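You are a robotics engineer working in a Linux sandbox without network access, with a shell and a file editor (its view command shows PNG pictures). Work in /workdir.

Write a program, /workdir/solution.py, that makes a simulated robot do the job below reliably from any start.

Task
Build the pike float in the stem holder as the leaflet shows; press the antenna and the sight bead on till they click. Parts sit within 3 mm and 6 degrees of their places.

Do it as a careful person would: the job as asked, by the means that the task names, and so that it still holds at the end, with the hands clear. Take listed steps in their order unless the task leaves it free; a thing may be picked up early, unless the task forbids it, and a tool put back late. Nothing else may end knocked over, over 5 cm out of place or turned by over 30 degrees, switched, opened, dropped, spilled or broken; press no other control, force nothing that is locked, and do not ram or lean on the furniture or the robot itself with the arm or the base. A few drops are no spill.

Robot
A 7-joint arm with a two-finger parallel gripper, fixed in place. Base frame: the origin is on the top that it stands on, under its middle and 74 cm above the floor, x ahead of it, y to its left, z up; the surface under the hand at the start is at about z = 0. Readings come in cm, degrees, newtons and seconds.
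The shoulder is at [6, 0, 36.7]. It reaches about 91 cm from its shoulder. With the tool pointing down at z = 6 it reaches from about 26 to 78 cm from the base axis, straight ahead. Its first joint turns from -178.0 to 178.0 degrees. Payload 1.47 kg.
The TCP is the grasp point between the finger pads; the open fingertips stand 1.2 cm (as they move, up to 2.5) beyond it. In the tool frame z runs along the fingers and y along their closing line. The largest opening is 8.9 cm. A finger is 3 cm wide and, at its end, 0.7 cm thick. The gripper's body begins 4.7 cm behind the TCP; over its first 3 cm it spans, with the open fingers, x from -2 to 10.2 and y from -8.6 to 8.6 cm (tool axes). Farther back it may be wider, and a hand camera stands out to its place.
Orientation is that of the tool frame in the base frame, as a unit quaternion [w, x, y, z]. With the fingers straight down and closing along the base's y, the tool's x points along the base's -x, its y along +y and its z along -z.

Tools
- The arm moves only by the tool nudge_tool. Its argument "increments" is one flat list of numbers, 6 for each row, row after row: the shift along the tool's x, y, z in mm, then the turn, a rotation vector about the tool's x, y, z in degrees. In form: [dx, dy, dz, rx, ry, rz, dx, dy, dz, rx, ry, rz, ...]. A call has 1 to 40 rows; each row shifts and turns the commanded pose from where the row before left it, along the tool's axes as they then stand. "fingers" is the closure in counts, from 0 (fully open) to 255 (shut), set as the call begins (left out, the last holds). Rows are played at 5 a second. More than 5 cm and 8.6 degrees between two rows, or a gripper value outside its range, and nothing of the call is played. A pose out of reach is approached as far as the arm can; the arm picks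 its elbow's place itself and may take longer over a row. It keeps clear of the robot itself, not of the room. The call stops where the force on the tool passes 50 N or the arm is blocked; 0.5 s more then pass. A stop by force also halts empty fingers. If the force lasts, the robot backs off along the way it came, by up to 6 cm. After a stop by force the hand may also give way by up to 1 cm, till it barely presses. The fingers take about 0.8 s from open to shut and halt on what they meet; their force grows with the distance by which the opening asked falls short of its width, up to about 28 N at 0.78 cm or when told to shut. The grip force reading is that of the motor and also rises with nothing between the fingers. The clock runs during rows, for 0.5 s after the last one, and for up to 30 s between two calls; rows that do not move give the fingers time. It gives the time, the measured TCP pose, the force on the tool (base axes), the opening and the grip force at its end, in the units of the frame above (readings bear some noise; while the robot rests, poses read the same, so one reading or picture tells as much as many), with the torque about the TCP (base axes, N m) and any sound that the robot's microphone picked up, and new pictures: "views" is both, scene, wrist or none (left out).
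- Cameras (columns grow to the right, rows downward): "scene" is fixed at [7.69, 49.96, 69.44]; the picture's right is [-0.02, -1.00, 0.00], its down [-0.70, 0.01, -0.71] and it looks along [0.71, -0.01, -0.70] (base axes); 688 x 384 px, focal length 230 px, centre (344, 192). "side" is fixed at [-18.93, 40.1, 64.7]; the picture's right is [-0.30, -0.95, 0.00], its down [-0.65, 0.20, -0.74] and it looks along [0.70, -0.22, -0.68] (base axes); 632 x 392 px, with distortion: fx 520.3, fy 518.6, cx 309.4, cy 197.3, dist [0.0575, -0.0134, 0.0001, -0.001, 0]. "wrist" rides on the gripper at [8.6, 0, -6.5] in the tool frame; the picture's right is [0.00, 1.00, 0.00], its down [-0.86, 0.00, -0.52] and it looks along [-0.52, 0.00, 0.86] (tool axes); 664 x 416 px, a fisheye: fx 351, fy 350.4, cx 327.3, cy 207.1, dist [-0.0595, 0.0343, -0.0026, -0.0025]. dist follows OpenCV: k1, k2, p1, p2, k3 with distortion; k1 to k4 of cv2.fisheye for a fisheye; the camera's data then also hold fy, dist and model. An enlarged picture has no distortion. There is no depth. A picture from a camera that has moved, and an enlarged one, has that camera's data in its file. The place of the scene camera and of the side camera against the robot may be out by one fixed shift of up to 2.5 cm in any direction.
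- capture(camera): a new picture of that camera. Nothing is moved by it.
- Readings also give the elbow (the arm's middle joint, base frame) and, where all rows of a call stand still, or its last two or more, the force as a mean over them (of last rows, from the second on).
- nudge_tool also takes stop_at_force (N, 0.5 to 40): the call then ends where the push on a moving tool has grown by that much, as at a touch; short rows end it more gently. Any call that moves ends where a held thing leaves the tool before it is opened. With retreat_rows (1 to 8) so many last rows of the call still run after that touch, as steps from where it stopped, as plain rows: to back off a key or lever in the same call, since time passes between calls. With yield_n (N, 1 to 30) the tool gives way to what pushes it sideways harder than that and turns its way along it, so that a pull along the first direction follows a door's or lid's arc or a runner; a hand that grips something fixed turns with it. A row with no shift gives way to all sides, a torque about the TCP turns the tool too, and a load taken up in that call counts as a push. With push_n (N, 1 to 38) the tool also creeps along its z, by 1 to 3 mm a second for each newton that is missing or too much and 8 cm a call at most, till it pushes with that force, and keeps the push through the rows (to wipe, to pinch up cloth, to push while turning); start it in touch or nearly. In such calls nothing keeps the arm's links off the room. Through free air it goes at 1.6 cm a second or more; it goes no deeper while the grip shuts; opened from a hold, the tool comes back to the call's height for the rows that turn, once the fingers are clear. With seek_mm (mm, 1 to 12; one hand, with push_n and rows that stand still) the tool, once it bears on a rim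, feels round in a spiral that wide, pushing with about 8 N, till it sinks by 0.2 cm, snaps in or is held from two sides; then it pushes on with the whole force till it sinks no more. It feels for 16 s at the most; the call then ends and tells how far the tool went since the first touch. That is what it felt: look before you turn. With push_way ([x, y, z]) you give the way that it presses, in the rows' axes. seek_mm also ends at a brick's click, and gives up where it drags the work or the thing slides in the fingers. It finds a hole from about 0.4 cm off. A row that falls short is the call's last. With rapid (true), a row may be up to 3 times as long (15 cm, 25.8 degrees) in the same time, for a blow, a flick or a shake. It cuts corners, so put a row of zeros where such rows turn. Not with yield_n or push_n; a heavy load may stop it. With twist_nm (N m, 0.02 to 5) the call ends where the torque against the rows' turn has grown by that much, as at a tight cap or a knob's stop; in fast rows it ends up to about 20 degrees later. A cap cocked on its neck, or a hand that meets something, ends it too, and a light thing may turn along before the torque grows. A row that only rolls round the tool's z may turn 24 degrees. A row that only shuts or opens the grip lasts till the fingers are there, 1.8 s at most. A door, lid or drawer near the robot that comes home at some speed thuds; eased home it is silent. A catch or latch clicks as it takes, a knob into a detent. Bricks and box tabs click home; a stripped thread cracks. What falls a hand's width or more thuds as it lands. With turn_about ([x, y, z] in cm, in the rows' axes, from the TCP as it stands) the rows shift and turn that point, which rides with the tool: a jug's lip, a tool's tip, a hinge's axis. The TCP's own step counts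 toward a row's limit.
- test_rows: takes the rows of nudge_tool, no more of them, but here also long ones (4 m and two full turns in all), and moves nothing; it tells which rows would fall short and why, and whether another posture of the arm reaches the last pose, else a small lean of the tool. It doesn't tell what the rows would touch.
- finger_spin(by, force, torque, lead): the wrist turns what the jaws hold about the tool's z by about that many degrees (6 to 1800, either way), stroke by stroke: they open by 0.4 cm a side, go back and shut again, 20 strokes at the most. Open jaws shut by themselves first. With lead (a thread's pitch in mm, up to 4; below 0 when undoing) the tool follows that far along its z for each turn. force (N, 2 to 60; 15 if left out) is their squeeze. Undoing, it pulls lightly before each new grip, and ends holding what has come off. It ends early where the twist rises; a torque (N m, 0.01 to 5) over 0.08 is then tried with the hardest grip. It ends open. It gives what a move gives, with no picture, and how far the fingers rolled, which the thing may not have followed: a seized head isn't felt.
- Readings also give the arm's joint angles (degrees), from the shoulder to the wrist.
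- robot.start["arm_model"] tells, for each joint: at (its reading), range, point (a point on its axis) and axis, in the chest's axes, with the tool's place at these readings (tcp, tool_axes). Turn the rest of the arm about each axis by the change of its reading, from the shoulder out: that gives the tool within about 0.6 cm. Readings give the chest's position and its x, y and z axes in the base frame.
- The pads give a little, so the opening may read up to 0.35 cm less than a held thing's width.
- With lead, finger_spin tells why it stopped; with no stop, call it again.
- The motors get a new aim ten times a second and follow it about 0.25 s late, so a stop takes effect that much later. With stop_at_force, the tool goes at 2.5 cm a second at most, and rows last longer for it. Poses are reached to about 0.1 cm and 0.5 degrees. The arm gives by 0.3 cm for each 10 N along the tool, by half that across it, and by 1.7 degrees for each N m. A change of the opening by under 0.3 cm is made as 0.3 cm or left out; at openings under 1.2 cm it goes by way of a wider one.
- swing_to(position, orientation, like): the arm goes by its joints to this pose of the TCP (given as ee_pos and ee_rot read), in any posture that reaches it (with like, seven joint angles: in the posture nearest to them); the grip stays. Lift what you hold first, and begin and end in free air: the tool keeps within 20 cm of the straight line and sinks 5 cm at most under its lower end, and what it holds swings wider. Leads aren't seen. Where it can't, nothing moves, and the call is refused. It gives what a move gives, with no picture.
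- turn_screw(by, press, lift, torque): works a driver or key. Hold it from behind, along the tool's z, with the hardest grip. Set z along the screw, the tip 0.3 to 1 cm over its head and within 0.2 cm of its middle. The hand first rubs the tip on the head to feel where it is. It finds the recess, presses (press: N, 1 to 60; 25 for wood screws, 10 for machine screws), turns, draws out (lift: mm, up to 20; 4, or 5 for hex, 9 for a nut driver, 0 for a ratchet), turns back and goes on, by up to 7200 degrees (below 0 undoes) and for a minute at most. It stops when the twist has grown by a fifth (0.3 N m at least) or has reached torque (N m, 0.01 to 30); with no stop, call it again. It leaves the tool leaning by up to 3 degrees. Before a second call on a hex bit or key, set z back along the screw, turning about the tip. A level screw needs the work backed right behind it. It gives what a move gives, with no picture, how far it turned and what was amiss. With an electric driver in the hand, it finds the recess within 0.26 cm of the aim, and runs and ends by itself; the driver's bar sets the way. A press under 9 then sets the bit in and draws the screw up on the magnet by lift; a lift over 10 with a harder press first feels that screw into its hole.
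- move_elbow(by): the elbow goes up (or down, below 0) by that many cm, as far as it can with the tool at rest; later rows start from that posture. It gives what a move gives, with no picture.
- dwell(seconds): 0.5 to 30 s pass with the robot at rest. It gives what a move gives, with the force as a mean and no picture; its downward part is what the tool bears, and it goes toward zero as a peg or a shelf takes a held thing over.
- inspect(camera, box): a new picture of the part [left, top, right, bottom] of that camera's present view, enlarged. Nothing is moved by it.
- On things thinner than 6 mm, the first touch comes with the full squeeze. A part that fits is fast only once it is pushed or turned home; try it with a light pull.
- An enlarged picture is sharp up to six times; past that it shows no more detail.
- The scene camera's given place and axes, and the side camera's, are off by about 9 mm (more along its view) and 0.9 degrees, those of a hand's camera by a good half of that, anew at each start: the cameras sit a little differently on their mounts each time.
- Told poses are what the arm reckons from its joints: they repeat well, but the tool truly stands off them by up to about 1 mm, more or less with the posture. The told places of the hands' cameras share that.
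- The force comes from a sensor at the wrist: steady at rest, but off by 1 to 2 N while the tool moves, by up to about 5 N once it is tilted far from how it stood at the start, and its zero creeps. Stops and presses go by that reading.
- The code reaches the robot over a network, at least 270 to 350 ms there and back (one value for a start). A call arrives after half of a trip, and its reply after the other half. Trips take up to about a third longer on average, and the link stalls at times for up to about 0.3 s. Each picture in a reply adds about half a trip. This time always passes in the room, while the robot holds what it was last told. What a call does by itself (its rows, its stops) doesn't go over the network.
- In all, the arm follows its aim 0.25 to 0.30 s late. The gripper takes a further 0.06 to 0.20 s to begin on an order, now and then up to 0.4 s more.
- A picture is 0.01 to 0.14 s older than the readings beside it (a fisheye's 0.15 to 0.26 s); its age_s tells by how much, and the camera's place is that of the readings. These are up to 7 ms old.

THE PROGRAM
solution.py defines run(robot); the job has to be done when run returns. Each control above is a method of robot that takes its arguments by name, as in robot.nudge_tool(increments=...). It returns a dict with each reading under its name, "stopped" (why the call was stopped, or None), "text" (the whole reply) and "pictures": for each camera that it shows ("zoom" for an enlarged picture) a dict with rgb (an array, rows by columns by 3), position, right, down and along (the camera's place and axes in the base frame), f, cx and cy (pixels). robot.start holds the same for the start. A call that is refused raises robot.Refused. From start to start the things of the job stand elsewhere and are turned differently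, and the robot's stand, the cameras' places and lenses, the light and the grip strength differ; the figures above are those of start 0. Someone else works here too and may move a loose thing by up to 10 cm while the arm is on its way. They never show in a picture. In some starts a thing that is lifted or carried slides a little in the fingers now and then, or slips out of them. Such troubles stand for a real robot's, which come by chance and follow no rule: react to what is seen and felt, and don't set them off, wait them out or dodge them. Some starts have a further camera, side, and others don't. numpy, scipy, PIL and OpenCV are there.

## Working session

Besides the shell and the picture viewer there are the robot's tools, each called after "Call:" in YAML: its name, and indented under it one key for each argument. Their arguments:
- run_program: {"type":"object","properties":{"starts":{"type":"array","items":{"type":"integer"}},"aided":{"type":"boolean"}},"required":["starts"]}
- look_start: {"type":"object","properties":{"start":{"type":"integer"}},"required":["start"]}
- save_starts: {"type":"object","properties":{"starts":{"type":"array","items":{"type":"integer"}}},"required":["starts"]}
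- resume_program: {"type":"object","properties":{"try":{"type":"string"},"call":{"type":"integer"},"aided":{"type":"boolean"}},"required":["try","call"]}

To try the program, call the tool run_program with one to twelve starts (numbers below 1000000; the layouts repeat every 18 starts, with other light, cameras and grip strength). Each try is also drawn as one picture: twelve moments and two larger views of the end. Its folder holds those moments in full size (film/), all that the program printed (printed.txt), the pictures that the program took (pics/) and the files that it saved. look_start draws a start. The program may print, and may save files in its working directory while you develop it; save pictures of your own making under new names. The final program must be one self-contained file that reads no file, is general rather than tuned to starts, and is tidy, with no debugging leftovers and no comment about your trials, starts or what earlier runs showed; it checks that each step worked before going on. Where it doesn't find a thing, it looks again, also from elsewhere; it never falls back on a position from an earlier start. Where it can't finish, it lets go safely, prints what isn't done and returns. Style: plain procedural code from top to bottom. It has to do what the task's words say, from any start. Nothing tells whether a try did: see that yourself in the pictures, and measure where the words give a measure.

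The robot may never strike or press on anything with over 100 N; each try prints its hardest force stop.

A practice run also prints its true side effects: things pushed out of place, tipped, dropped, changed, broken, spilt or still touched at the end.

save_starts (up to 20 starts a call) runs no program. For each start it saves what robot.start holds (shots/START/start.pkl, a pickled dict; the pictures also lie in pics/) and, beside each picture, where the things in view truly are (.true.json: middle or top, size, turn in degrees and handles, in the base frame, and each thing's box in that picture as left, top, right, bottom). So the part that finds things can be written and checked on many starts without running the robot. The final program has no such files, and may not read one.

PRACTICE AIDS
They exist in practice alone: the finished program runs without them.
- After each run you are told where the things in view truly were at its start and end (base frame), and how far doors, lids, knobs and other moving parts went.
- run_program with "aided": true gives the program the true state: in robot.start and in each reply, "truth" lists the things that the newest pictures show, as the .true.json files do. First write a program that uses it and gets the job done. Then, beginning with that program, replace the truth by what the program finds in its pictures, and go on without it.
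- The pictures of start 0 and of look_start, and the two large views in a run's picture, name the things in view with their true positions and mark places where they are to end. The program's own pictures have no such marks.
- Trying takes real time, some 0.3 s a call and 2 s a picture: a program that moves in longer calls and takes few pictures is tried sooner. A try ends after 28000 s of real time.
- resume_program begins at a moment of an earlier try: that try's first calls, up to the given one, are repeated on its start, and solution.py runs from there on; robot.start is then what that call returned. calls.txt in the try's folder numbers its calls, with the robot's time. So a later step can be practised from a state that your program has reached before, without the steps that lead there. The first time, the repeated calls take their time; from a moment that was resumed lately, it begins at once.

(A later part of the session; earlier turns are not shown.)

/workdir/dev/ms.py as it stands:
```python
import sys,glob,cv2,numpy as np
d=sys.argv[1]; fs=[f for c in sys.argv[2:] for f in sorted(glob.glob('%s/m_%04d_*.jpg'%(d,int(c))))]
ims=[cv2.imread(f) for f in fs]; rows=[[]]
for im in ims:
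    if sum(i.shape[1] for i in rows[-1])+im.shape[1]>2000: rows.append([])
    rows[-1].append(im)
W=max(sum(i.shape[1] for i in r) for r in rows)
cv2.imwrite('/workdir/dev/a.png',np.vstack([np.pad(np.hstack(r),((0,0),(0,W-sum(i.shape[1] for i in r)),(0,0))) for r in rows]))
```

View /workdir/runs/013_start4/film.png

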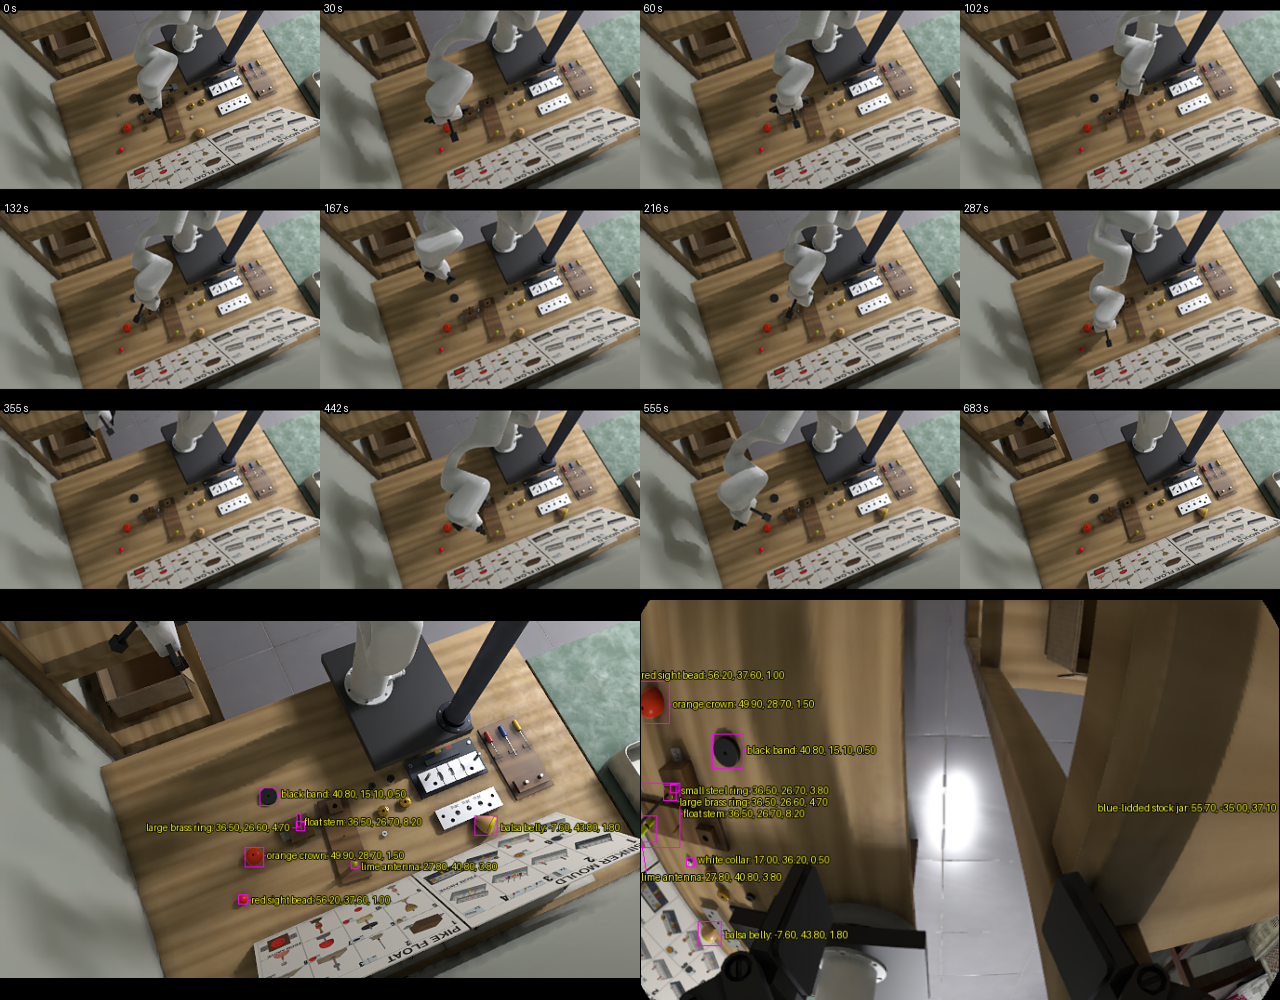

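```bash
cd /workdir/runs; cat > /workdir/dev/lg.sh <<'E'
#!/bin/bash
# lg.sh run from to
awk -v a=$2 -v b=$3 '$1>=a && $1<=b' /workdir/runs/$1/log.txt | grep -v "> \(find\|take\|add_p\|on_f\|insp\|mount\|thread\|lay_d\)" | sed 's/ cpu [0-9.]*$//; s/the force on the tool changed by as much.*/touch/; s/   */ /g' | cut -c1-${4:-170}
E
chmod +x /workdir/dev/lg.sh; L=/workdir/dev/lg.sh; echo "== 1"; $L 013_start1 288 305; $L 013_start1 495 533 | grep -v "spots\|swing"; echo "== 3"; $L 013_start3 163 180; echo "== 9"; $L 013_start9 375 403
```

```text
== 1
 289 589.2 - swing [7.1, -48.89, 29.02] F [-0.1, -0.2, -0.5] op 8.87 
 291 589.2 < match orange crown ([ 16.73 -46.36 12.34], [-0. -0. 1.], 0.84) TRUE [16.7, -46.4, 12.3] tilt 0
 291 589.2 < on_float ([ 16.73 -46.36 12.34], [-0. -0. 1.]) TRUE [16.7, -46.4, 12.3] tilt 0
 291 589.2 < add_part True TRUE [16.7, -46.4, 12.3] tilt 0
 292 592.3 - swing [6.35, -41.97, 29.02] F [-0.2, -0.1, -0.1] op 8.87 
 295 595.9 - swing [11.35, -33.36, 29.01] F [-0.2, -0.3, -0.8] op 8.87 
 297 595.9 < match white collar ([ 17.11 -41.87 0.63], [ 0.18 0.95 -0.24], 0.57) TRUE [2.9, -29.8, 0.5] tilt 0
 297 595.9 < match small steel ring ([ 18.45 -42.03 0.4 ], [0.88 0. 0.48], 0.49) TRUE [16.7, -46.5, 3.7] tilt 0
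 297 595.9 < match shape ([ 16.3 -42.24 1.06], [-0. 0. 1.], 0.17) 
 297 595.9 < find ([ 17.11 -41.87 0.63], [ 0.18 0.95 -0.24]) TRUE [2.9, -29.8, 0.5] tilt 0
 297 595.9 < plan_grasp white collar (102.13, [ 17.11 -41.86 3.11], R(yaw -101 pitch 24.0), 2.80, ([ 1. -0. 2.27], [ 0.98 0. -0.18]), True) TRUE [2.9, -29.8, 0.5] tilt 0
 298 600.6 - nudge [11.36, -33.36, 28.99] F [-0.1, -0.1, -0.8] op 2.75 
 299 607.2 - swing [17.59, -39.03, 28.99] F [-0.1, 0.6, -0.4] op 2.75 
 300 615.9 - nudge [17.58, -39.3, 9.42] F [-0.1, 0.6, -0.2] op 2.75 
 301 615.9 < match white collar ([ 17.55 -42.35 0.63], [ 0.18 0.95 -0.24], 0.02) TRUE [2.9, -29.8, 0.5] tilt 0
 302 617.8 - nudge [17.56, -39.19, 9.4] F [-0.3, 0.5, -0.4] op 3.97 
 303 620.1 - nudge [17.8, -37.99, 12.14] F [-0.1, 0.6, -0.6] op 3.97 
 304 622.1 - nudge [17.98, -37.97, 29.01] F [-0.2, 0.6, -0.6] op 3.97 
 305 623.7 - nudge [17.99, -37.97, 29.02] F [-0.2, 0.6, -0.5] op 8.87 
 305 623.7 < take None TRUE [2.9, -29.8, 0.5] tilt 0
 305 623.7 > survey_again white collar 1
 495 992.4 < match white collar ([ 7.45 -25.53 0.97], [-0.79 0.59 0.15], 0.78) TRUE [7.4, -25.6, 0.5] tilt 0
 495 992.4 < match lime antenna ([ 30.02 -37.2 3.71], [-0. 0. 1.], 0.60) TRUE [30.0, -37.4, 3.8] tilt 0
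 495 992.4 < match red sight bead ([ 21.17 -61.29 0.66], [-0. -0. 1.], 0.76) TRUE [21.0, -61.4, 1.0] tilt 0
 495 992.4 < map_bench (view, view, view, view, view, view) None 
 495 992.4 < survey_again None TRUE [7.4, -25.6, 0.5] tilt 0
 501 1006.2 < match white collar ([ 7.4 -25.48 0.63], [-0. -0. 1.], 0.90) TRUE [7.4, -25.6, 0.5] tilt 0
 501 1006.2 < match small steel ring ([ 7.38 -25.46 0.6 ], [-0. 0. 1.], 0.55) TRUE [16.7, -46.5, 3.7] tilt 0
 501 1006.2 < match shape ([ 7.66 -25.29 0.53], [-0. -0. 1.], 0.15) 
 501 1006.2 < find ([ 7.4 -25.48 0.63], [-0. -0. 1.]) TRUE [7.4, -25.6, 0.5] tilt 0
 501 1006.2 < plan_grasp white collar (0.01, [ 7.4 -25.48 2.72], R(yaw 90 pitch -0.0), 2.80, ([0. 0. 2.09], [ 0. 0. -1.]), False) TRUE [7.4, -25.6, 0.5] tilt 0
 502 1010.9 - nudge [17.07, -27.88, 28.96] F [-0.2, 0.0, -0.9] op 2.81 
 504 1022.0 - nudge [7.43, -25.52, 9.92] F [0.0, 0.0, -0.7] op 2.81 
 505 1022.0 < match white collar ([ 7.4 -25.55 0.63], [-0. -0. 1.], 0.92) TRUE [7.4, -25.6, 0.5] tilt 0
 506 1026.1 - nudge [7.4, -25.48, 3.63] F [-0.1, -0.2, -0.7] op 2.81 
 507 1027.2 - nudge [7.42, -25.56, 3.74] F [-0.1, 0.0, -0.9] op 2.81 
 508 1029.4 - nudge [7.41, -25.6, 2.7] F [-0.2, -0.1, -0.9] op 2.81 
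 509 1030.9 - nudge [7.41, -25.59, 2.71] F [-0.1, -0.1, -0.8] op 1.36 
 510 1030.9 < match white collar ([ 7.44 -25.66 0.63], [-0. -0. 1.], 0.52) TRUE [7.4, -25.6, 0.5] tilt 0
 511 1034.1 - nudge [7.43, -25.53, 6.69] F [-0.1, 0.1, -1.0] op 1.36 
 511 1034.1 < take ([ 0.07 -0. 2.08], [ 0. 0. -1.]) TRUE [7.4, -25.5, 4.5] tilt 0
 511 1034.1 < plan_mount white collar R(yaw -257 pitch -0.0) TRUE [7.4, -25.5, 4.5] tilt 0
 512 1036.5 - nudge [7.37, -25.53, 28.97] F [-0.2, 0.0, -0.8] op 1.36 
 514 1041.8 - nudge [12.22, -44.38, 22.87] F [-0.3, -0.5, -0.3] op 1.36 
 516 1046.5 - nudge [19.96, -42.47, 22.86] F [-0.4, 0.0, -0.9] op 1.36 
 517 1046.5 < match shape ([ 16.74 -46.45 15.41], [0. 0. 1.], 0.91) 
 518 1046.5 < match white collar ([ 19.96 -42.46 20.78], [0. 0. 1.], 0.33) TRUE [19.9, -42.4, 20.7] tilt 0
 518 1046.5 < match white collar ([ 19.79 -41.86 21.07], [-0.04 0. 1. ], 0.29) TRUE [19.9, -42.4, 20.7] tilt 0
 518 1046.5 < inspect_held ([ 0.07 -0. 2.08], [ 0. 0. -1.]) TRUE [19.9, -42.4, 20.7] tilt 0
 519 1051.2 - nudge [16.72, -46.41, 22.84] F [-0.2, 0.1, -0.8] op 1.36 
 520 1053.2 - nudge [16.73, -46.4, 19.97] F [-0.2, 0.1, -1.0] op 1.36 
 521 1054.3 - nudge [16.74, -46.41, 18.94] F [-0.3, -0.2, -0.5] op 1.36 
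 522 1057.3 - nudge [16.77, -46.38, 17.8] F [-0.6, -0.1, -0.7] op 1.36 
 522 1057.3 < thread True TRUE [16.7, -46.4, 15.7] tilt 0
 523 1060.9 - nudge [16.76, -46.48, 16.43] F [-0.2, -0.4, 0.4] op 1.36 STOP stopped in row 13: touch
 524 1062.4 - nudge [16.73, -46.36, 16.45] F [-0.3, -0.2, -0.7] op 2.55 
 525 1064.4 - nudge [16.72, -46.4, 19.41] F [-0.3, 0.1, -0.9] op 2.55 
 526 1065.9 - nudge [16.75, -46.38, 29.09] F [-0.3, -0.1, -0.9] op 2.55 
 527 1067.8 - nudge [16.75, -46.4, 29.05] F [-0.4, -0.1, -0.9] op 8.87 
 527 1067.8 < mount True TRUE [16.7, -46.5, 14.3] tilt 0
 533 1073.0 < match white collar ([ 16.77 -46.37 14.33], [ 0.01 -0.01 1. ], 0.42) TRUE [16.7, -46.5, 14.3] tilt 0
 533 1073.0 < on_float None TRUE [16.7, -46.5, 14.3] tilt 0
 533 1073.0 < add_part False TRUE [16.7, -46.5, 14.3] tilt 0
== 3
 163 348.0 - swing [53.93, 11.9, 29.01] F [0.0, 0.3, -0.3] op 8.87 
 165 348.0 < match large brass ring ([56.49 21.57 4.61], [ 0. -0.01 1. ], 0.80) TRUE [56.4, 21.7, 4.7] tilt 0
 165 348.0 < on_float ([56.49 21.57 4.61], [ 0. -0.01 1. ]) TRUE [56.4, 21.7, 4.7] tilt 0
 165 348.0 < add_part True TRUE [56.4, 21.7, 4.7] tilt 0
 166 352.4 - swing [48.28, 14.19, 29.0] F [0.5, 0.1, -0.4] op 8.87 
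 169 355.5 - swing [41.22, 7.05, 28.99] F [0.2, 0.6, -0.2] op 8.87 
 171 355.5 < match balsa belly ([38.04 16.77 2.37], [ 0. -0. -1.], 0.68) TRUE [38.0, 16.8, 2.4] tilt 180
 171 355.5 < find ([38.04 16.77 2.37], [ 0. -0. -1.]) TRUE [38.0, 16.8, 2.4] tilt 180
 171 355.5 < plan_grasp balsa belly (12.84, [38.01 16.76 2.96], R(yaw -170 pitch 24.0), 6.00, ([ 0.27 -0. 0.53], [0.41 0. 0.91]), False) TRUE [38.0, 16.8, 2.4] tilt 180
 172 359.6 - nudge [41.24, 7.05, 28.99] F [0.3, 0.2, -0.4] op 6.0 
 173 362.1 - swing [40.79, 17.31, 28.98] F [0.3, 0.0, -0.2] op 6.0 
 174 370.9 - nudge [40.78, 17.25, 9.31] F [0.2, 0.1, -0.5] op 6.0 
 175 370.9 < match balsa belly ([37.92 16.76 2.37], [ 0. -0. -1.], 0.28) TRUE [38.0, 16.8, 2.4] tilt 180
 176 373.1 - nudge [40.78, 17.25, 9.34] F [0.5, 0.1, -0.3] op 7.19 
 177 375.4 - nudge [41.99, 17.43, 12.12] F [0.4, 0.0, -0.4] op 7.19 
 178 378.1 - nudge [42.02, 17.5, 28.84] F [0.4, 0.3, -0.5] op 7.19 
 179 379.4 - nudge [42.02, 17.5, 28.84] F [0.4, 0.6, -0.4] op 8.87 
 179 379.4 < take None TRUE [38.0, 16.8, 2.4] tilt 180
 179 379.4 > survey_again balsa belly 1
 180 383.0 - swing [42.38, 22.9, 30.91] F [0.2, 0.2, -0.5] op 8.87 
== 9
 377 790.4 - swing [65.12, 21.74, 29.03] F [0.2, -0.7, 0.5] op 8.88 
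 379 790.4 < match lime antenna ([56.51 26.79 17.8 ], [ 0. -0. 1.], 0.94) TRUE [56.5, 26.7, 17.8] tilt 0
 379 790.4 < on_float ([56.51 26.79 17.8 ], [ 0. -0. 1.]) TRUE [56.5, 26.7, 17.8] tilt 0
 379 790.4 > press_with_fingertips lime antenna ([56.51 26.79 17.8 ], [ 0. -0. 1.])
 380 793.8 - nudge [65.12, 21.79, 29.0] F [0.2, -0.6, 0.4] op 0.0 
 381 795.8 - swing [56.5, 26.77, 29.05] F [0.2, -0.9, 0.3] op 0.0 
 382 798.7 - nudge [56.5, 26.79, 23.94] F [0.0, -0.6, 0.5] op 0.0 
 383 802.5 - nudge [56.53, 26.77, 23.0] F [0.0, -0.7, 1.5] op 0.0 STOP stopped in row 15: touch
 383 802.5 > press 
 384 803.6 - nudge [56.61, 26.79, 22.94] F [0.0, -0.8, 3.7] op 0.0 
 385 804.6 - nudge [56.59, 26.88, 22.95] F [0.2, -0.7, 6.8] op 0.0 
 386 805.7 - nudge [56.67, 26.77, 22.9] F [0.3, -0.8, 9.5] op 0.0 
 387 806.8 - nudge [56.61, 26.75, 22.91] F [0.1, -0.8, 11.5] op 0.0 
 388 807.9 - nudge [56.62, 26.93, 22.89] F [0.2, -0.7, 15.3] op 0.0 
 389 808.9 - nudge [56.6, 26.76, 22.89] F [0.0, -0.9, 18.1] op 0.0 
 390 810.0 - nudge [56.67, 26.85, 22.88] F [0.2, -0.6, 21.7] op 0.0 
 391 811.1 - nudge [56.6, 26.84, 22.83] F [-0.3, -0.6, 23.5] op 0.0 
 392 812.1 - nudge [56.6, 26.81, 22.79] F [-0.3, -0.5, 26.6] op 0.0 
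 393 813.2 - nudge [56.65, 26.77, 22.79] F [-0.1, -0.5, 28.9] op 0.0 
 394 814.3 - nudge [56.64, 26.89, 22.77] F [0.1, -0.4, 32.7] op 0.0 
 395 815.4 - nudge [56.62, 26.84, 22.77] F [0.1, -0.5, 35.3] op 0.0 
 396 816.5 - nudge [56.6, 26.79, 22.75] F [0.1, -0.4, 37.7] op 0.0 
 397 817.5 - nudge [56.68, 26.83, 22.74] F [0.1, -0.5, 41.3] op 0.0 
 398 818.6 - nudge [56.64, 26.86, 22.74] F [0.2, -0.5, 44.1] op 0.0 
 399 819.7 - nudge [56.59, 26.78, 22.97] F [0.1, -0.8, 2.2] op 0.0 
 399 819.7 < press None 
 400 820.9 - nudge [56.63, 26.83, 23.02] F [0.2, -0.7, 2.7] op 1.19 
 401 823.2 - nudge [56.61, 26.78, 25.95] F [0.1, -0.7, 0.3] op 1.19 
 402 824.3 - nudge [56.61, 26.77, 28.92] F [0.1, -1.0, 0.2] op 1.19 
 403 826.2 - nudge [56.62, 26.84, 28.98] F [0.3, -0.7, 0.3] op 8.88 
 403 826.2 < press_with_fingertips None TRUE [56.5, 26.7, 17.8] tilt 0
 403 826.2 < add_part False TRUE [56.5, 26.7, 17.8] tilt 0
```

```bash
L=/workdir/dev/lg.sh; echo "== 12"; $L 013_start12 165 275 | grep -v "spots\|match \(black\|orange\|white\|lime\)"; echo "== 14"; $L 013_start14 318 338;  $L 013_start14 432 459
```

```text
== 12
 166 352.5 < match large brass ring ([ 51.75 -14.05 4.65], [-0.01 -0.01 1. ], 0.83) TRUE [51.8, -14.1, 4.7] tilt 0
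 166 352.5 < on_float ([ 51.75 -14.05 4.65], [-0.01 -0.01 1. ]) TRUE [51.8, -14.1, 4.7] tilt 0
 166 352.5 < add_part True TRUE [51.8, -14.1, 4.7] tilt 0
 167 356.1 - swing [50.68, -21.47, 29.06] F [-0.2, 0.1, 0.4] op 8.83 
 170 359.4 - swing [41.02, -24.02, 29.03] F [-0.4, 0.1, 0.1] op 8.83 
 172 359.4 < match balsa belly ([ 44.29 -14.38 1.89], [-0.95 -0.01 0.3 ], 0.91) TRUE [44.3, -14.4, 1.8] tilt 73
 172 359.4 < find ([ 44.29 -14.38 1.89], [-0.95 -0.01 0.3 ]) TRUE [44.3, -14.4, 1.8] tilt 73
 172 359.4 < plan_grasp balsa belly (48.46, [ 42.33 -14.4 3.59], R(yaw 1 pitch 12.0), 6.00, ([-1.57 0. 2.07], [ 0.87 -0. -0.49]), True) TRUE [44.3, -14.4, 1.8] tilt 73
 173 363.5 - swing [40.78, -27.5, 28.99] F [-0.2, -0.1, 0.3] op 8.83 
 176 367.0 - swing [33.66, -20.46, 29.01] F [-0.4, 0.0, 0.2] op 8.83 
 178 367.0 < match red sight bead ([ 43.23 -17.82 0.93], [ 0. -0. 1.], 0.86) TRUE [43.2, -17.9, 1.0] tilt 0
 178 367.0 < find ([ 43.23 -17.82 0.93], [ 0. -0. 1.]) TRUE [43.2, -17.9, 1.0] tilt 0
 178 367.0 < plan_grasp red sight bead (45.88, [ 43.23 -17.82 2.71], R(yaw 90 pitch -0.0), 3.68, ([ 0. -0. 1.79], [ 0. -0. -1.]), True) TRUE [43.2, -17.9, 1.0] tilt 0
 179 370.9 - nudge [33.76, -20.45, 28.98] F [-0.1, 0.1, 0.3] op 3.69 
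 180 373.2 - swing [43.27, -17.84, 29.04] F [-0.5, -0.1, 0.4] op 3.69 
 181 381.9 - nudge [43.25, -17.84, 9.52] F [-0.5, 0.0, 0.4] op 3.69 
 182 381.9 < match red sight bead ([ 43.21 -17.74 0.93], [ 0. -0. 1.], 0.88) TRUE [43.2, -17.9, 1.0] tilt 0
 183 386.0 - nudge [43.25, -17.74, 3.76] F [-0.3, 0.2, 0.3] op 3.69 
 184 388.3 - nudge [43.16, -17.73, 2.74] F [-0.4, -0.1, 0.0] op 3.69 
 185 389.8 - nudge [43.13, -17.72, 2.72] F [-0.6, 0.1, 0.4] op 2.2 
 186 389.8 < match red sight bead ([ 43.15 -17.7 0.93], [ 0. -0. 1.], 0.77) TRUE [43.2, -17.9, 1.0] tilt 0
 187 393.0 - nudge [43.17, -17.73, 6.7] F [-0.3, 0.2, 0.3] op 2.2 
 187 393.0 < take ([-0.02 -0. 1.79], [ 0. -0. -1.]) TRUE [43.2, -17.8, 5.0] tilt 0
 188 395.7 - nudge [43.12, -17.58, 29.12] F [-0.2, 0.0, 0.2] op 2.2 
 189 398.1 - swing [39.72, -38.0, 29.03] F [-0.3, -0.3, 0.1] op 2.2 
 190 409.0 - nudge [39.75, -37.95, 3.85] F [-0.5, -0.3, 0.6] op 2.2 
 191 412.8 - nudge [39.73, -37.97, 2.72] F [-0.4, 0.0, 0.8] op 2.2 STOP stopped in row 15: touch
 192 414.1 - nudge [39.73, -37.98, 2.71] F [-0.2, -0.2, 0.4] op 3.4 
 193 416.4 - nudge [39.79, -37.95, 5.75] F [-0.4, 0.1, 0.5] op 3.4 
 194 418.4 - nudge [39.66, -37.86, 28.98] F [-0.3, -0.1, 0.2] op 3.4 
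 195 420.1 - nudge [39.67, -37.9, 28.96] F [-0.5, 0.1, 0.0] op 8.83 
 195 420.1 < lay_down None TRUE [39.7, -38.0, 1.0] tilt 0
 195 420.1 > survey_again balsa belly 1
 196 422.1 - swing [37.97, -4.93, 31.04] F [-0.6, -0.2, 0.2] op 8.83 
 198 425.7 - swing [58.77, -9.65, 31.03] F [-0.3, 0.2, 0.6] op 8.83 
 200 429.2 - swing [57.74, -13.74, 31.03] F [-0.4, 0.2, 0.3] op 8.83 
 202 432.7 - swing [37.05, -9.08, 31.04] F [-0.5, 0.0, 0.4] op 8.83 
 204 435.3 - swing [52.7, -17.02, 31.01] F [-0.4, 0.1, 0.1] op 8.83 
 206 438.6 - swing [40.25, -14.16, 30.96] F [-0.4, -0.2, 0.4] op 8.83 
 208 442.8 - swing [43.04, -1.79, 31.02] F [-0.4, 0.0, 0.4] op 8.83 
 210 446.1 - swing [55.5, -4.56, 31.02] F [-0.6, -0.1, 0.4] op 8.83 
 211 446.1 < match balsa belly ([ 44.27 -13.54 1.84], [-0.81 -0.51 0.29], 0.89) TRUE [44.3, -13.5, 1.8] tilt 73
 211 446.1 < match red sight bead ([ 39.41 -38.17 0.73], [ 0. -0. 1.], 0.70) TRUE [39.7, -38.0, 1.0] tilt 0
 211 446.1 < map_bench (view, view, view, view, view, view) None 
 211 446.1 < survey_again None TRUE [44.3, -13.5, 1.8] tilt 73
 212 462.7 - swing [50.92, -6.75, 29.05] F [-0.5, 0.0, 0.1] op 8.83 
 215 466.2 - swing [41.24, -4.22, 28.94] F [-0.6, 0.0, 0.1] op 8.83 
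 217 466.2 < match balsa belly ([ 44.24 -13.48 1.85], [-0.81 -0.51 0.28], 0.93) TRUE [44.3, -13.5, 1.8] tilt 73
 217 466.2 < find ([ 44.24 -13.48 1.85], [-0.81 -0.51 0.28]) TRUE [44.3, -13.5, 1.8] tilt 73
 217 466.2 < plan_grasp balsa belly (4.21, [ 42.37 -14.66 3.45], R(yaw 32 pitch 24.0), 6.00, ([-1.37 0. 2.36], [ 0.76 -0. -0.65]), False) TRUE [44.3, -13.5, 1.8] tilt 73
 218 470.2 - nudge [41.25, -4.22, 28.98] F [-0.6, 0.0, 0.2] op 6.04 
 219 475.2 - swing [40.01, -16.18, 28.97] F [-0.7, -0.3, 0.0] op 6.04 
 220 483.9 - nudge [40.0, -16.2, 9.82] F [-0.5, -0.1, 0.5] op 6.04 
 221 483.9 < match balsa belly ([ 44.37 -13.41 1.85], [-0.81 -0.51 0.28], 1.00) TRUE [44.3, -13.5, 1.8] tilt 73
 222 488.3 - nudge [42.18, -14.83, 4.39] F [-0.6, -0.2, 0.1] op 6.04 
 223 490.7 - nudge [42.47, -14.59, 3.46] F [-0.5, 0.0, 0.0] op 6.04 
 224 492.7 - nudge [42.45, -14.61, 3.47] F [-0.6, 0.1, 0.2] op 4.52 
 225 492.7 < match balsa belly ([ 44.48 -13.32 1.85], [-0.81 -0.51 0.28], 0.29) TRUE [44.3, -13.5, 1.8] tilt 73
 226 496.1 - nudge [42.45, -14.61, 7.49] F [-0.5, -0.2, -0.2] op 4.52 
 226 496.1 < take ([-1.53 -0. 2.46], [ 0.76 -0. -0.65]) TRUE [44.3, -13.5, 5.8] tilt 73
 226 496.1 < plan_mount balsa belly R(yaw -197 pitch -49.5) TRUE [44.3, -13.5, 5.8] tilt 73
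 227 499.3 - nudge [42.58, -14.58, 28.87] F [-0.6, 0.0, -0.2] op 4.52 
 227 499.3 < mount False TRUE [44.4, -13.5, 27.3] tilt 73
 228 502.9 - swing [52.62, -37.54, 28.94] F [-0.3, 0.1, 0.2] op 4.52 
 229 513.2 - nudge [52.47, -37.57, 6.29] F [-0.5, 0.1, 0.2] op 4.48 
 230 517.1 - nudge [52.55, -37.56, 4.89] F [-1.4, 1.0, 3.2] op 4.48 
 231 518.5 - nudge [52.56, -37.53, 4.76] F [-0.5, 0.1, 0.5] op 5.64 
 232 520.8 - nudge [54.54, -36.38, 6.77] F [-0.3, -0.3, 0.5] op 5.64 
 233 523.6 - nudge [54.46, -36.37, 28.95] F [-0.6, 0.2, 0.4] op 5.64 
 234 526.0 - nudge [54.46, -36.37, 28.96] F [-0.4, 0.4, 0.3] op 8.83 
 234 526.0 < lay_down None TRUE [51.7, -38.1, 2.4] tilt 0
 235 531.0 - swing [60.41, -32.96, 29.04] F [-0.2, -0.3, 0.3] op 8.83 
 238 534.5 - swing [51.66, -27.98, 28.97] F [-0.4, -0.2, 0.0] op 8.83 
 240 534.5 < match balsa belly ([ 51.65 -38.03 2.45], [-0. -0. 1.], 0.98) TRUE [51.7, -38.1, 2.4] tilt 0
 240 534.5 < find ([ 51.65 -38.03 2.45], [-0. -0. 1.]) TRUE [51.7, -38.1, 2.4] tilt 0
 240 534.5 < plan_grasp balsa belly (0.00, [ 51.65 -38.04 5.44], R(yaw -220 pitch -0.0), 6.00, ([-0. -0. 2.99], [ 0. 0. -1.]), False) TRUE [51.7, -38.1, 2.4] tilt 0
 241 538.6 - nudge [51.69, -27.99, 28.97] F [-0.6, -0.1, 0.0] op 5.97 
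 242 542.0 - swing [51.64, -38.03, 28.99] F [-0.4, -0.3, 0.2] op 5.97 
 243 549.7 - nudge [51.65, -38.07, 12.35] F [-0.6, 0.2, 0.2] op 5.97 
 244 549.7 < match balsa belly ([ 51.71 -38.02 2.45], [-0. -0. 1.], 0.87) TRUE [51.7, -38.1, 2.4] tilt 0
 245 553.8 - nudge [51.73, -37.98, 6.5] F [-0.6, -0.1, 0.3] op 5.97 
 246 555.0 - nudge [51.72, -38.03, 6.36] F [-0.3, -0.1, 0.2] op 5.97 
 247 557.3 - nudge [51.73, -37.99, 5.46] F [-0.5, -0.2, 0.2] op 5.97 
 248 559.5 - nudge [51.74, -38.0, 5.5] F [-0.6, 0.1, 0.4] op 4.45 
 249 559.5 < match balsa belly ([ 51.75 -37.96 2.45], [-0. -0. 1.], 0.50) TRUE [51.7, -38.1, 2.4] tilt 0
 250 562.8 - nudge [51.71, -37.96, 9.53] F [-0.7, 0.0, 0.0] op 4.45 
 250 562.8 < take ([-0.02 -0. 3.05], [ 0. 0. -1.]) TRUE [51.7, -38.0, 6.4] tilt 0
 250 562.8 < plan_mount balsa belly R(yaw -197 pitch -0.0) TRUE [51.7, -38.0, 6.4] tilt 0
 251 565.1 - nudge [51.66, -37.92, 28.93] F [-0.7, -0.2, -0.1] op 4.45 
 252 567.7 - swing [47.68, -16.92, 29.01] F [-0.5, 0.0, 0.1] op 4.45 
 253 570.8 - nudge [47.7, -16.9, 25.72] F [-0.3, -0.3, 0.2] op 4.45 
 255 575.5 - nudge [50.02, -9.21, 25.69] F [-0.5, -0.3, 0.4] op 4.45 
 256 575.5 < match shape ([ 51.73 -14.02 15.44], [-0. 0. 1.], 0.99) 
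 257 575.5 < match balsa belly ([50.02 -9.23 22.64], [-0. -0. 1.], 0.56) TRUE [50.1, -9.3, 22.6] tilt 0
 257 575.5 < match balsa belly ([50. -9.24 22.63], [-0. 0. 1.], 0.56) TRUE [50.1, -9.3, 22.6] tilt 0
 257 575.5 < inspect_held ([-0.02 -0. 3.05], [ 0. 0. -1.]) TRUE [50.1, -9.3, 22.6] tilt 0
 258 580.3 - nudge [51.8, -14.07, 25.74] F [-0.5, -0.2, -0.1] op 4.45 
 259 582.4 - nudge [51.66, -14.03, 22.85] F [-0.5, -0.2, 0.2] op 4.45 
 260 583.5 - nudge [51.78, -14.06, 21.79] F [-0.6, -0.1, -0.1] op 4.45 
 261 584.7 - nudge [51.76, -14.05, 21.64] F [-0.7, -0.2, -0.2] op 4.45 
 262 585.8 - nudge [51.64, -14.06, 21.75] F [-0.4, -0.1, -0.1] op 4.45 
 263 586.9 - nudge [51.75, -14.04, 21.76] F [-0.4, -0.2, -0.1] op 4.45 
 264 590.0 - nudge [51.73, -13.99, 20.7] F [-0.6, -0.2, 0.2] op 4.45 
 264 590.0 < thread True TRUE [51.8, -14.0, 17.6] tilt 0
 265 598.8 - nudge [51.77, -13.95, 11.5] F [-0.7, -0.3, 0.1] op 4.45 
 266 600.3 - nudge [51.76, -13.94, 11.5] F [-0.6, -0.1, 0.5] op 5.64 
 267 602.6 - nudge [51.78, -13.96, 14.53] F [-0.6, 0.0, 0.0] op 5.64 
 268 604.3 - nudge [51.72, -14.01, 29.07] F [-0.3, 0.0, -0.1] op 5.64 
 269 605.8 - nudge [51.82, -13.95, 28.94] F [-0.5, -0.3, 0.1] op 8.83 
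 269 605.8 < mount True TRUE [51.8, -14.0, 7.5] tilt 0
 270 608.0 - swing [61.44, -11.38, 29.02] F [-0.7, -0.2, 0.1] op 8.83 
 273 611.5 - swing [54.33, -4.27, 29.04] F [-0.5, -0.1, 0.1] op 8.83 
 275 611.5 < match balsa belly ([ 51.78 -13.98 7.57], [-0. -0. 1.], 0.89) TRUE [51.8, -14.0, 7.5] tilt 0
 275 611.5 < on_float ([ 51.78 -13.98 7.57], [-0. -0. 1.]) TRUE [51.8, -14.0, 7.5] tilt 0
 275 611.5 < add_part True TRUE [51.8, -14.0, 7.5] tilt 0
== 14
 318 672.9 < match orange crown ([46.47 26.77 12.3 ], [0.01 0. 1. ], 0.80) TRUE [46.5, 26.7, 12.3] tilt 0
 318 672.9 < on_float ([46.47 26.77 12.3 ], [0.01 0. 1. ]) TRUE [46.5, 26.7, 12.3] tilt 0
 318 672.9 < add_part True TRUE [46.5, 26.7, 12.3] tilt 0
 319 680.5 - swing [53.37, 14.94, 29.04] F [-0.2, 0.0, 0.0] op 8.89 
 322 684.0 - swing [60.45, 21.99, 29.0] F [0.1, 0.0, 0.0] op 8.89 
 324 684.0 < match white collar ([62.99 12.55 0.5 ], [-0. -0. 1.], 1.00) TRUE [63.1, 12.5, 0.5] tilt 0
 324 684.0 < match small steel ring ([63.45 12.38 0.83], [-0.91 0.33 0.24], 0.54) TRUE [46.5, 26.7, 3.7] tilt 0
 324 684.0 < match shape ([63.24 12.79 0.43], [-0. -0. 1.], 0.11) 
 324 684.0 < find ([62.99 12.55 0.5 ], [-0. -0. 1.]) TRUE [63.1, 12.5, 0.5] tilt 0
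 324 684.0 < plan_grasp white collar (0.01, [62.99 12.55 2.72], R(yaw -170 pitch -0.0), 2.80, ([0. 0. 2.22], [-0. 0. -1.]), False) TRUE [63.1, 12.5, 0.5] tilt 0
 325 688.8 - nudge [60.46, 21.98, 29.0] F [0.0, 0.1, 0.2] op 2.81 
 326 691.5 - swing [63.01, 12.57, 29.0] F [0.4, -0.1, 0.2] op 2.81 
 327 700.1 - nudge [62.96, 12.53, 9.88] F [-0.1, -0.1, 0.1] op 2.81 
 328 700.1 < match white collar ([63.04 12.5 0.5 ], [-0. -0. 1.], 0.99) TRUE [63.1, 12.5, 0.5] tilt 0
 329 704.3 - nudge [63.14, 12.6, 3.77] F [-0.1, -0.3, 0.6] op 2.81 
 330 705.4 - nudge [63.02, 12.52, 3.79] F [0.0, 0.0, 0.9] op 2.81 
 331 707.8 - nudge [63.01, 12.5, 2.69] F [0.2, 0.1, 0.2] op 2.81 
 332 709.3 - nudge [63.02, 12.49, 2.7] F [0.2, 0.1, 0.2] op 1.37 
 333 709.3 < match white collar ([62.97 12.48 0.5 ], [-0. -0. 1.], 0.62) TRUE [63.1, 12.5, 0.5] tilt 0
 334 712.5 - nudge [63.01, 12.49, 6.66] F [0.2, -0.2, 0.4] op 1.33 
 334 712.5 < take ([-0.05 -0. 2.2 ], [-0. 0. -1.]) TRUE [63.1, 12.5, 4.6] tilt 0
 334 712.5 < plan_mount white collar R(yaw -147 pitch 0.0) TRUE [63.1, 12.5, 4.6] tilt 0
 335 715.0 - nudge [62.98, 12.43, 28.95] F [0.1, -0.1, -0.1] op 1.33 
 336 716.9 - swing [46.34, 21.69, 29.02] F [-0.2, -0.3, 0.1] op 0.0 STOP the held thing left the tool; the commanded pose is now the measured one ['heard: thud']
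 336 716.9 < mount False TRUE [54.8, 17.4, 0.8] tilt 136
 337 718.4 - nudge [46.37, 21.68, 29.02] F [-0.1, -0.1, 0.1] op 1.19 
 338 720.7 - nudge [46.37, 21.68, 32.04] F [0.3, -0.4, 0.3] op 1.19 
 432 909.6 - swing [49.06, 16.99, 28.94] F [0.1, -0.1, 0.1] op 8.89 
 435 913.2 - swing [39.35, 19.68, 28.99] F [0.1, 0.0, 0.2] op 8.89 
 437 913.2 < match lime antenna ([46.41 26.72 17.88], [ 0. -0. 1.], 0.92) TRUE [46.5, 26.7, 17.8] tilt 0
 437 913.2 < on_float ([46.41 26.72 17.88], [ 0. -0. 1.]) TRUE [46.5, 26.7, 17.8] tilt 0
 437 913.2 > press_with_fingertips lime antenna ([46.41 26.72 17.88], [ 0. -0. 1.])
 438 916.5 - nudge [39.38, 19.69, 28.98] F [0.2, 0.0, 0.4] op 0.0 
 439 920.9 - swing [46.43, 26.75, 28.96] F [0.1, -0.4, 0.5] op 0.0 
 440 923.7 - nudge [46.43, 26.7, 24.22] F [0.3, -0.1, 0.4] op 0.0 
 441 927.8 - nudge [46.54, 26.76, 22.98] F [0.3, -0.2, 1.7] op 0.0 STOP stopped in row 16: touch
 441 927.8 > press 
 442 928.8 - nudge [46.5, 26.76, 22.95] F [0.2, -0.1, 5.1] op 0.0 
 443 929.9 - nudge [46.65, 26.88, 22.95] F [0.3, 0.0, 8.0] op 0.0 
 444 931.0 - nudge [46.61, 26.79, 22.91] F [0.1, -0.3, 10.9] op 0.0 
 445 932.1 - nudge [46.61, 26.81, 22.9] F [0.3, -0.3, 13.7] op 0.0 
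 446 933.2 - nudge [46.66, 26.87, 22.92] F [0.3, 0.1, 17.6] op 0.0 
 447 934.3 - nudge [46.67, 26.81, 22.81] F [0.2, 0.1, 19.4] op 0.0 
 448 935.3 - nudge [46.67, 26.79, 22.8] F [0.4, 0.2, 23.2] op 0.0 
 449 936.4 - nudge [46.63, 26.85, 22.8] F [0.4, 0.2, 26.1] op 0.0 
 450 937.5 - nudge [46.59, 26.84, 22.79] F [0.2, 0.6, 30.7] op 0.0 
 451 938.5 - nudge [46.63, 26.76, 22.79] F [0.3, 0.6, 33.2] op 0.0 
 452 939.6 - nudge [46.7, 26.89, 22.77] F [0.2, 0.6, 37.5] op 0.0 
 453 940.7 - nudge [46.67, 26.91, 22.77] F [0.4, 0.9, 40.5] op 0.0 
 454 941.8 - nudge [46.58, 26.75, 22.77] F [0.1, 0.7, 43.1] op 0.0 
 455 942.8 - nudge [46.43, 26.7, 22.98] F [0.0, 0.0, 1.6] op 0.0 
 455 942.8 < press None 
 456 944.1 - nudge [46.49, 26.76, 23.07] F [0.1, -0.2, 2.8] op 1.19 
 457 946.4 - nudge [46.49, 26.72, 25.93] F [0.2, -0.2, 0.5] op 1.19 
 458 947.4 - nudge [46.48, 26.73, 29.02] F [0.0, 0.1, 0.2] op 1.19 
 459 949.3 - nudge [46.48, 26.73, 29.02] F [0.0, -0.2, 0.3] op 8.89 
 459 949.3 < press_with_fingertips None TRUE [46.5, 26.7, 17.8] tilt 0
 459 949.3 < add_part False TRUE [46.5, 26.7, 17.8] tilt 0
```

```bash
L=/workdir/dev/lg.sh; cd /workdir/runs; grep -A22 "> press " 013_start12/log.txt | grep "nudge" | cut -c1-110 | sed 's/   */ /g' | head -48; $L 013_start14 338 372 | grep -v "swing\|nudge" | grep collar; python3 /workdir/dev/ms.py 013_start1 297 518 533; cp /workdir/dev/a.png /workdir/dev/b.png; python3 /workdir/dev/ms.py 013_start3 171 175; python3 -c "
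import cv2,numpy as np
a,b=cv2.imread('/workdir/dev/b.png'),cv2.imread('/workdir/dev/a.png')
W=max(a.shape[1],b.shape[1]); p=lambda x:np.pad(x,((0,0),(0,W-x.shape[1]),(0,0)))
cv2.imwrite('/workdir/dev/a.png',np.vstack([p(a),p(b)]))"
```

```text
 444 968.6 - nudge [51.86, -14.12, 22.98] F [-0.9, -0.3, 4.9] op 0.0 
 445 969.7 - nudge [51.92, -14.08, 22.92] F [-0.8, -0.3, 7.7] op 0.0 
 446 970.9 - nudge [51.96, -14.09, 22.9] F [-0.9, -0.3, 10.6] op 0.0 
 447 972.0 - nudge [51.96, -14.13, 22.79] F [-0.8, -0.4, 12.3] op 0.0 ['heard: snap']
 448 973.1 - nudge [51.76, -14.0, 22.88] F [-0.6, -0.4, 0.2] op 0.0 
 449 974.6 - nudge [51.76, -14.0, 22.95] F [-0.8, -0.3, 0.4] op 1.2 
 450 976.9 - nudge [51.79, -14.08, 26.01] F [-0.8, -0.2, 0.2] op 1.2 
 451 978.0 - nudge [51.74, -14.06, 28.99] F [-0.7, -0.4, 0.3] op 1.2 
 452 980.0 - nudge [51.76, -14.08, 28.98] F [-0.8, -0.4, 0.1] op 8.87 
 459 991.0 - nudge [34.85, -28.7, 29.03] F [-0.6, -0.2, 0.0] op 3.69 
 503 1079.0 - nudge [51.93, -13.96, 24.11] F [-0.8, 0.0, 4.5] op 0.0 
 504 1080.0 - nudge [52.01, -14.02, 24.11] F [-0.6, -0.1, 7.6] op 0.0 
 505 1081.1 - nudge [52.04, -14.12, 24.1] F [-0.5, -0.2, 10.6] op 0.0 
 506 1082.3 - nudge [51.95, -14.08, 24.08] F [-0.5, -0.2, 13.6] op 0.0 
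 507 1083.3 - nudge [52.06, -14.1, 24.05] F [-0.7, -0.2, 17.1] op 0.0 
 508 1084.5 - nudge [51.98, -14.05, 23.95] F [-0.5, -0.1, 19.8] op 0.0 ['heard: snap']
 509 1085.6 - nudge [51.84, -13.91, 24.03] F [-0.7, -0.2, 0.3] op 0.0 
 510 1087.1 - nudge [51.82, -13.94, 24.1] F [-0.7, -0.1, 0.5] op 1.2 
 511 1089.4 - nudge [51.86, -13.96, 27.12] F [-0.8, -0.1, 0.4] op 1.2 
 512 1090.4 - nudge [51.84, -13.97, 29.04] F [-0.7, -0.3, 0.6] op 1.2 
 513 1092.5 - nudge [51.84, -13.96, 29.02] F [-0.8, -0.1, 0.6] op 8.87 
 339 722.5 > survey_again white collar 1
 355 749.8 < match white collar ([56.16 16.25 0.61], [ 0.39 0.88 -0.29], 0.86) TRUE [54.8, 17.4, 0.8] tilt 136
 355 749.8 spots white collar ([56.06 16.33]) ([56.16 16.25 0.61], [ 0.39 0.88 -0.29]) TRUE [54.8, 17.4, 0.8] tilt 136
 361 765.3 < match white collar ([56.17 16.35 0.52], [-0. 0. 1.], 0.98) TRUE [54.8, 17.4, 0.8] tilt 136
 361 765.3 < plan_grasp white collar (0.01, [56.17 16.35 2.72], R(yaw -160 pitch -0.0), 2.80, ([0. 0. 2.19], [-0. -0. -1.]), False) TRUE [54.8, 17.4, 0.8] tilt 136
 365 780.4 < match white collar ([56.17 16.31 0.52], [-0. 0. 1.], 1.00) TRUE [54.8, 17.4, 0.8] tilt 136
 371 790.5 < match white collar ([56.17 16.34 0.52], [-0. 0. 1.], 0.61) TRUE [56.2, 16.4, 0.5] tilt 180
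 372 793.7 < plan_mount white collar R(yaw -147 pitch 0.0) TRUE [56.2, 16.3, 4.6] tilt 180
```

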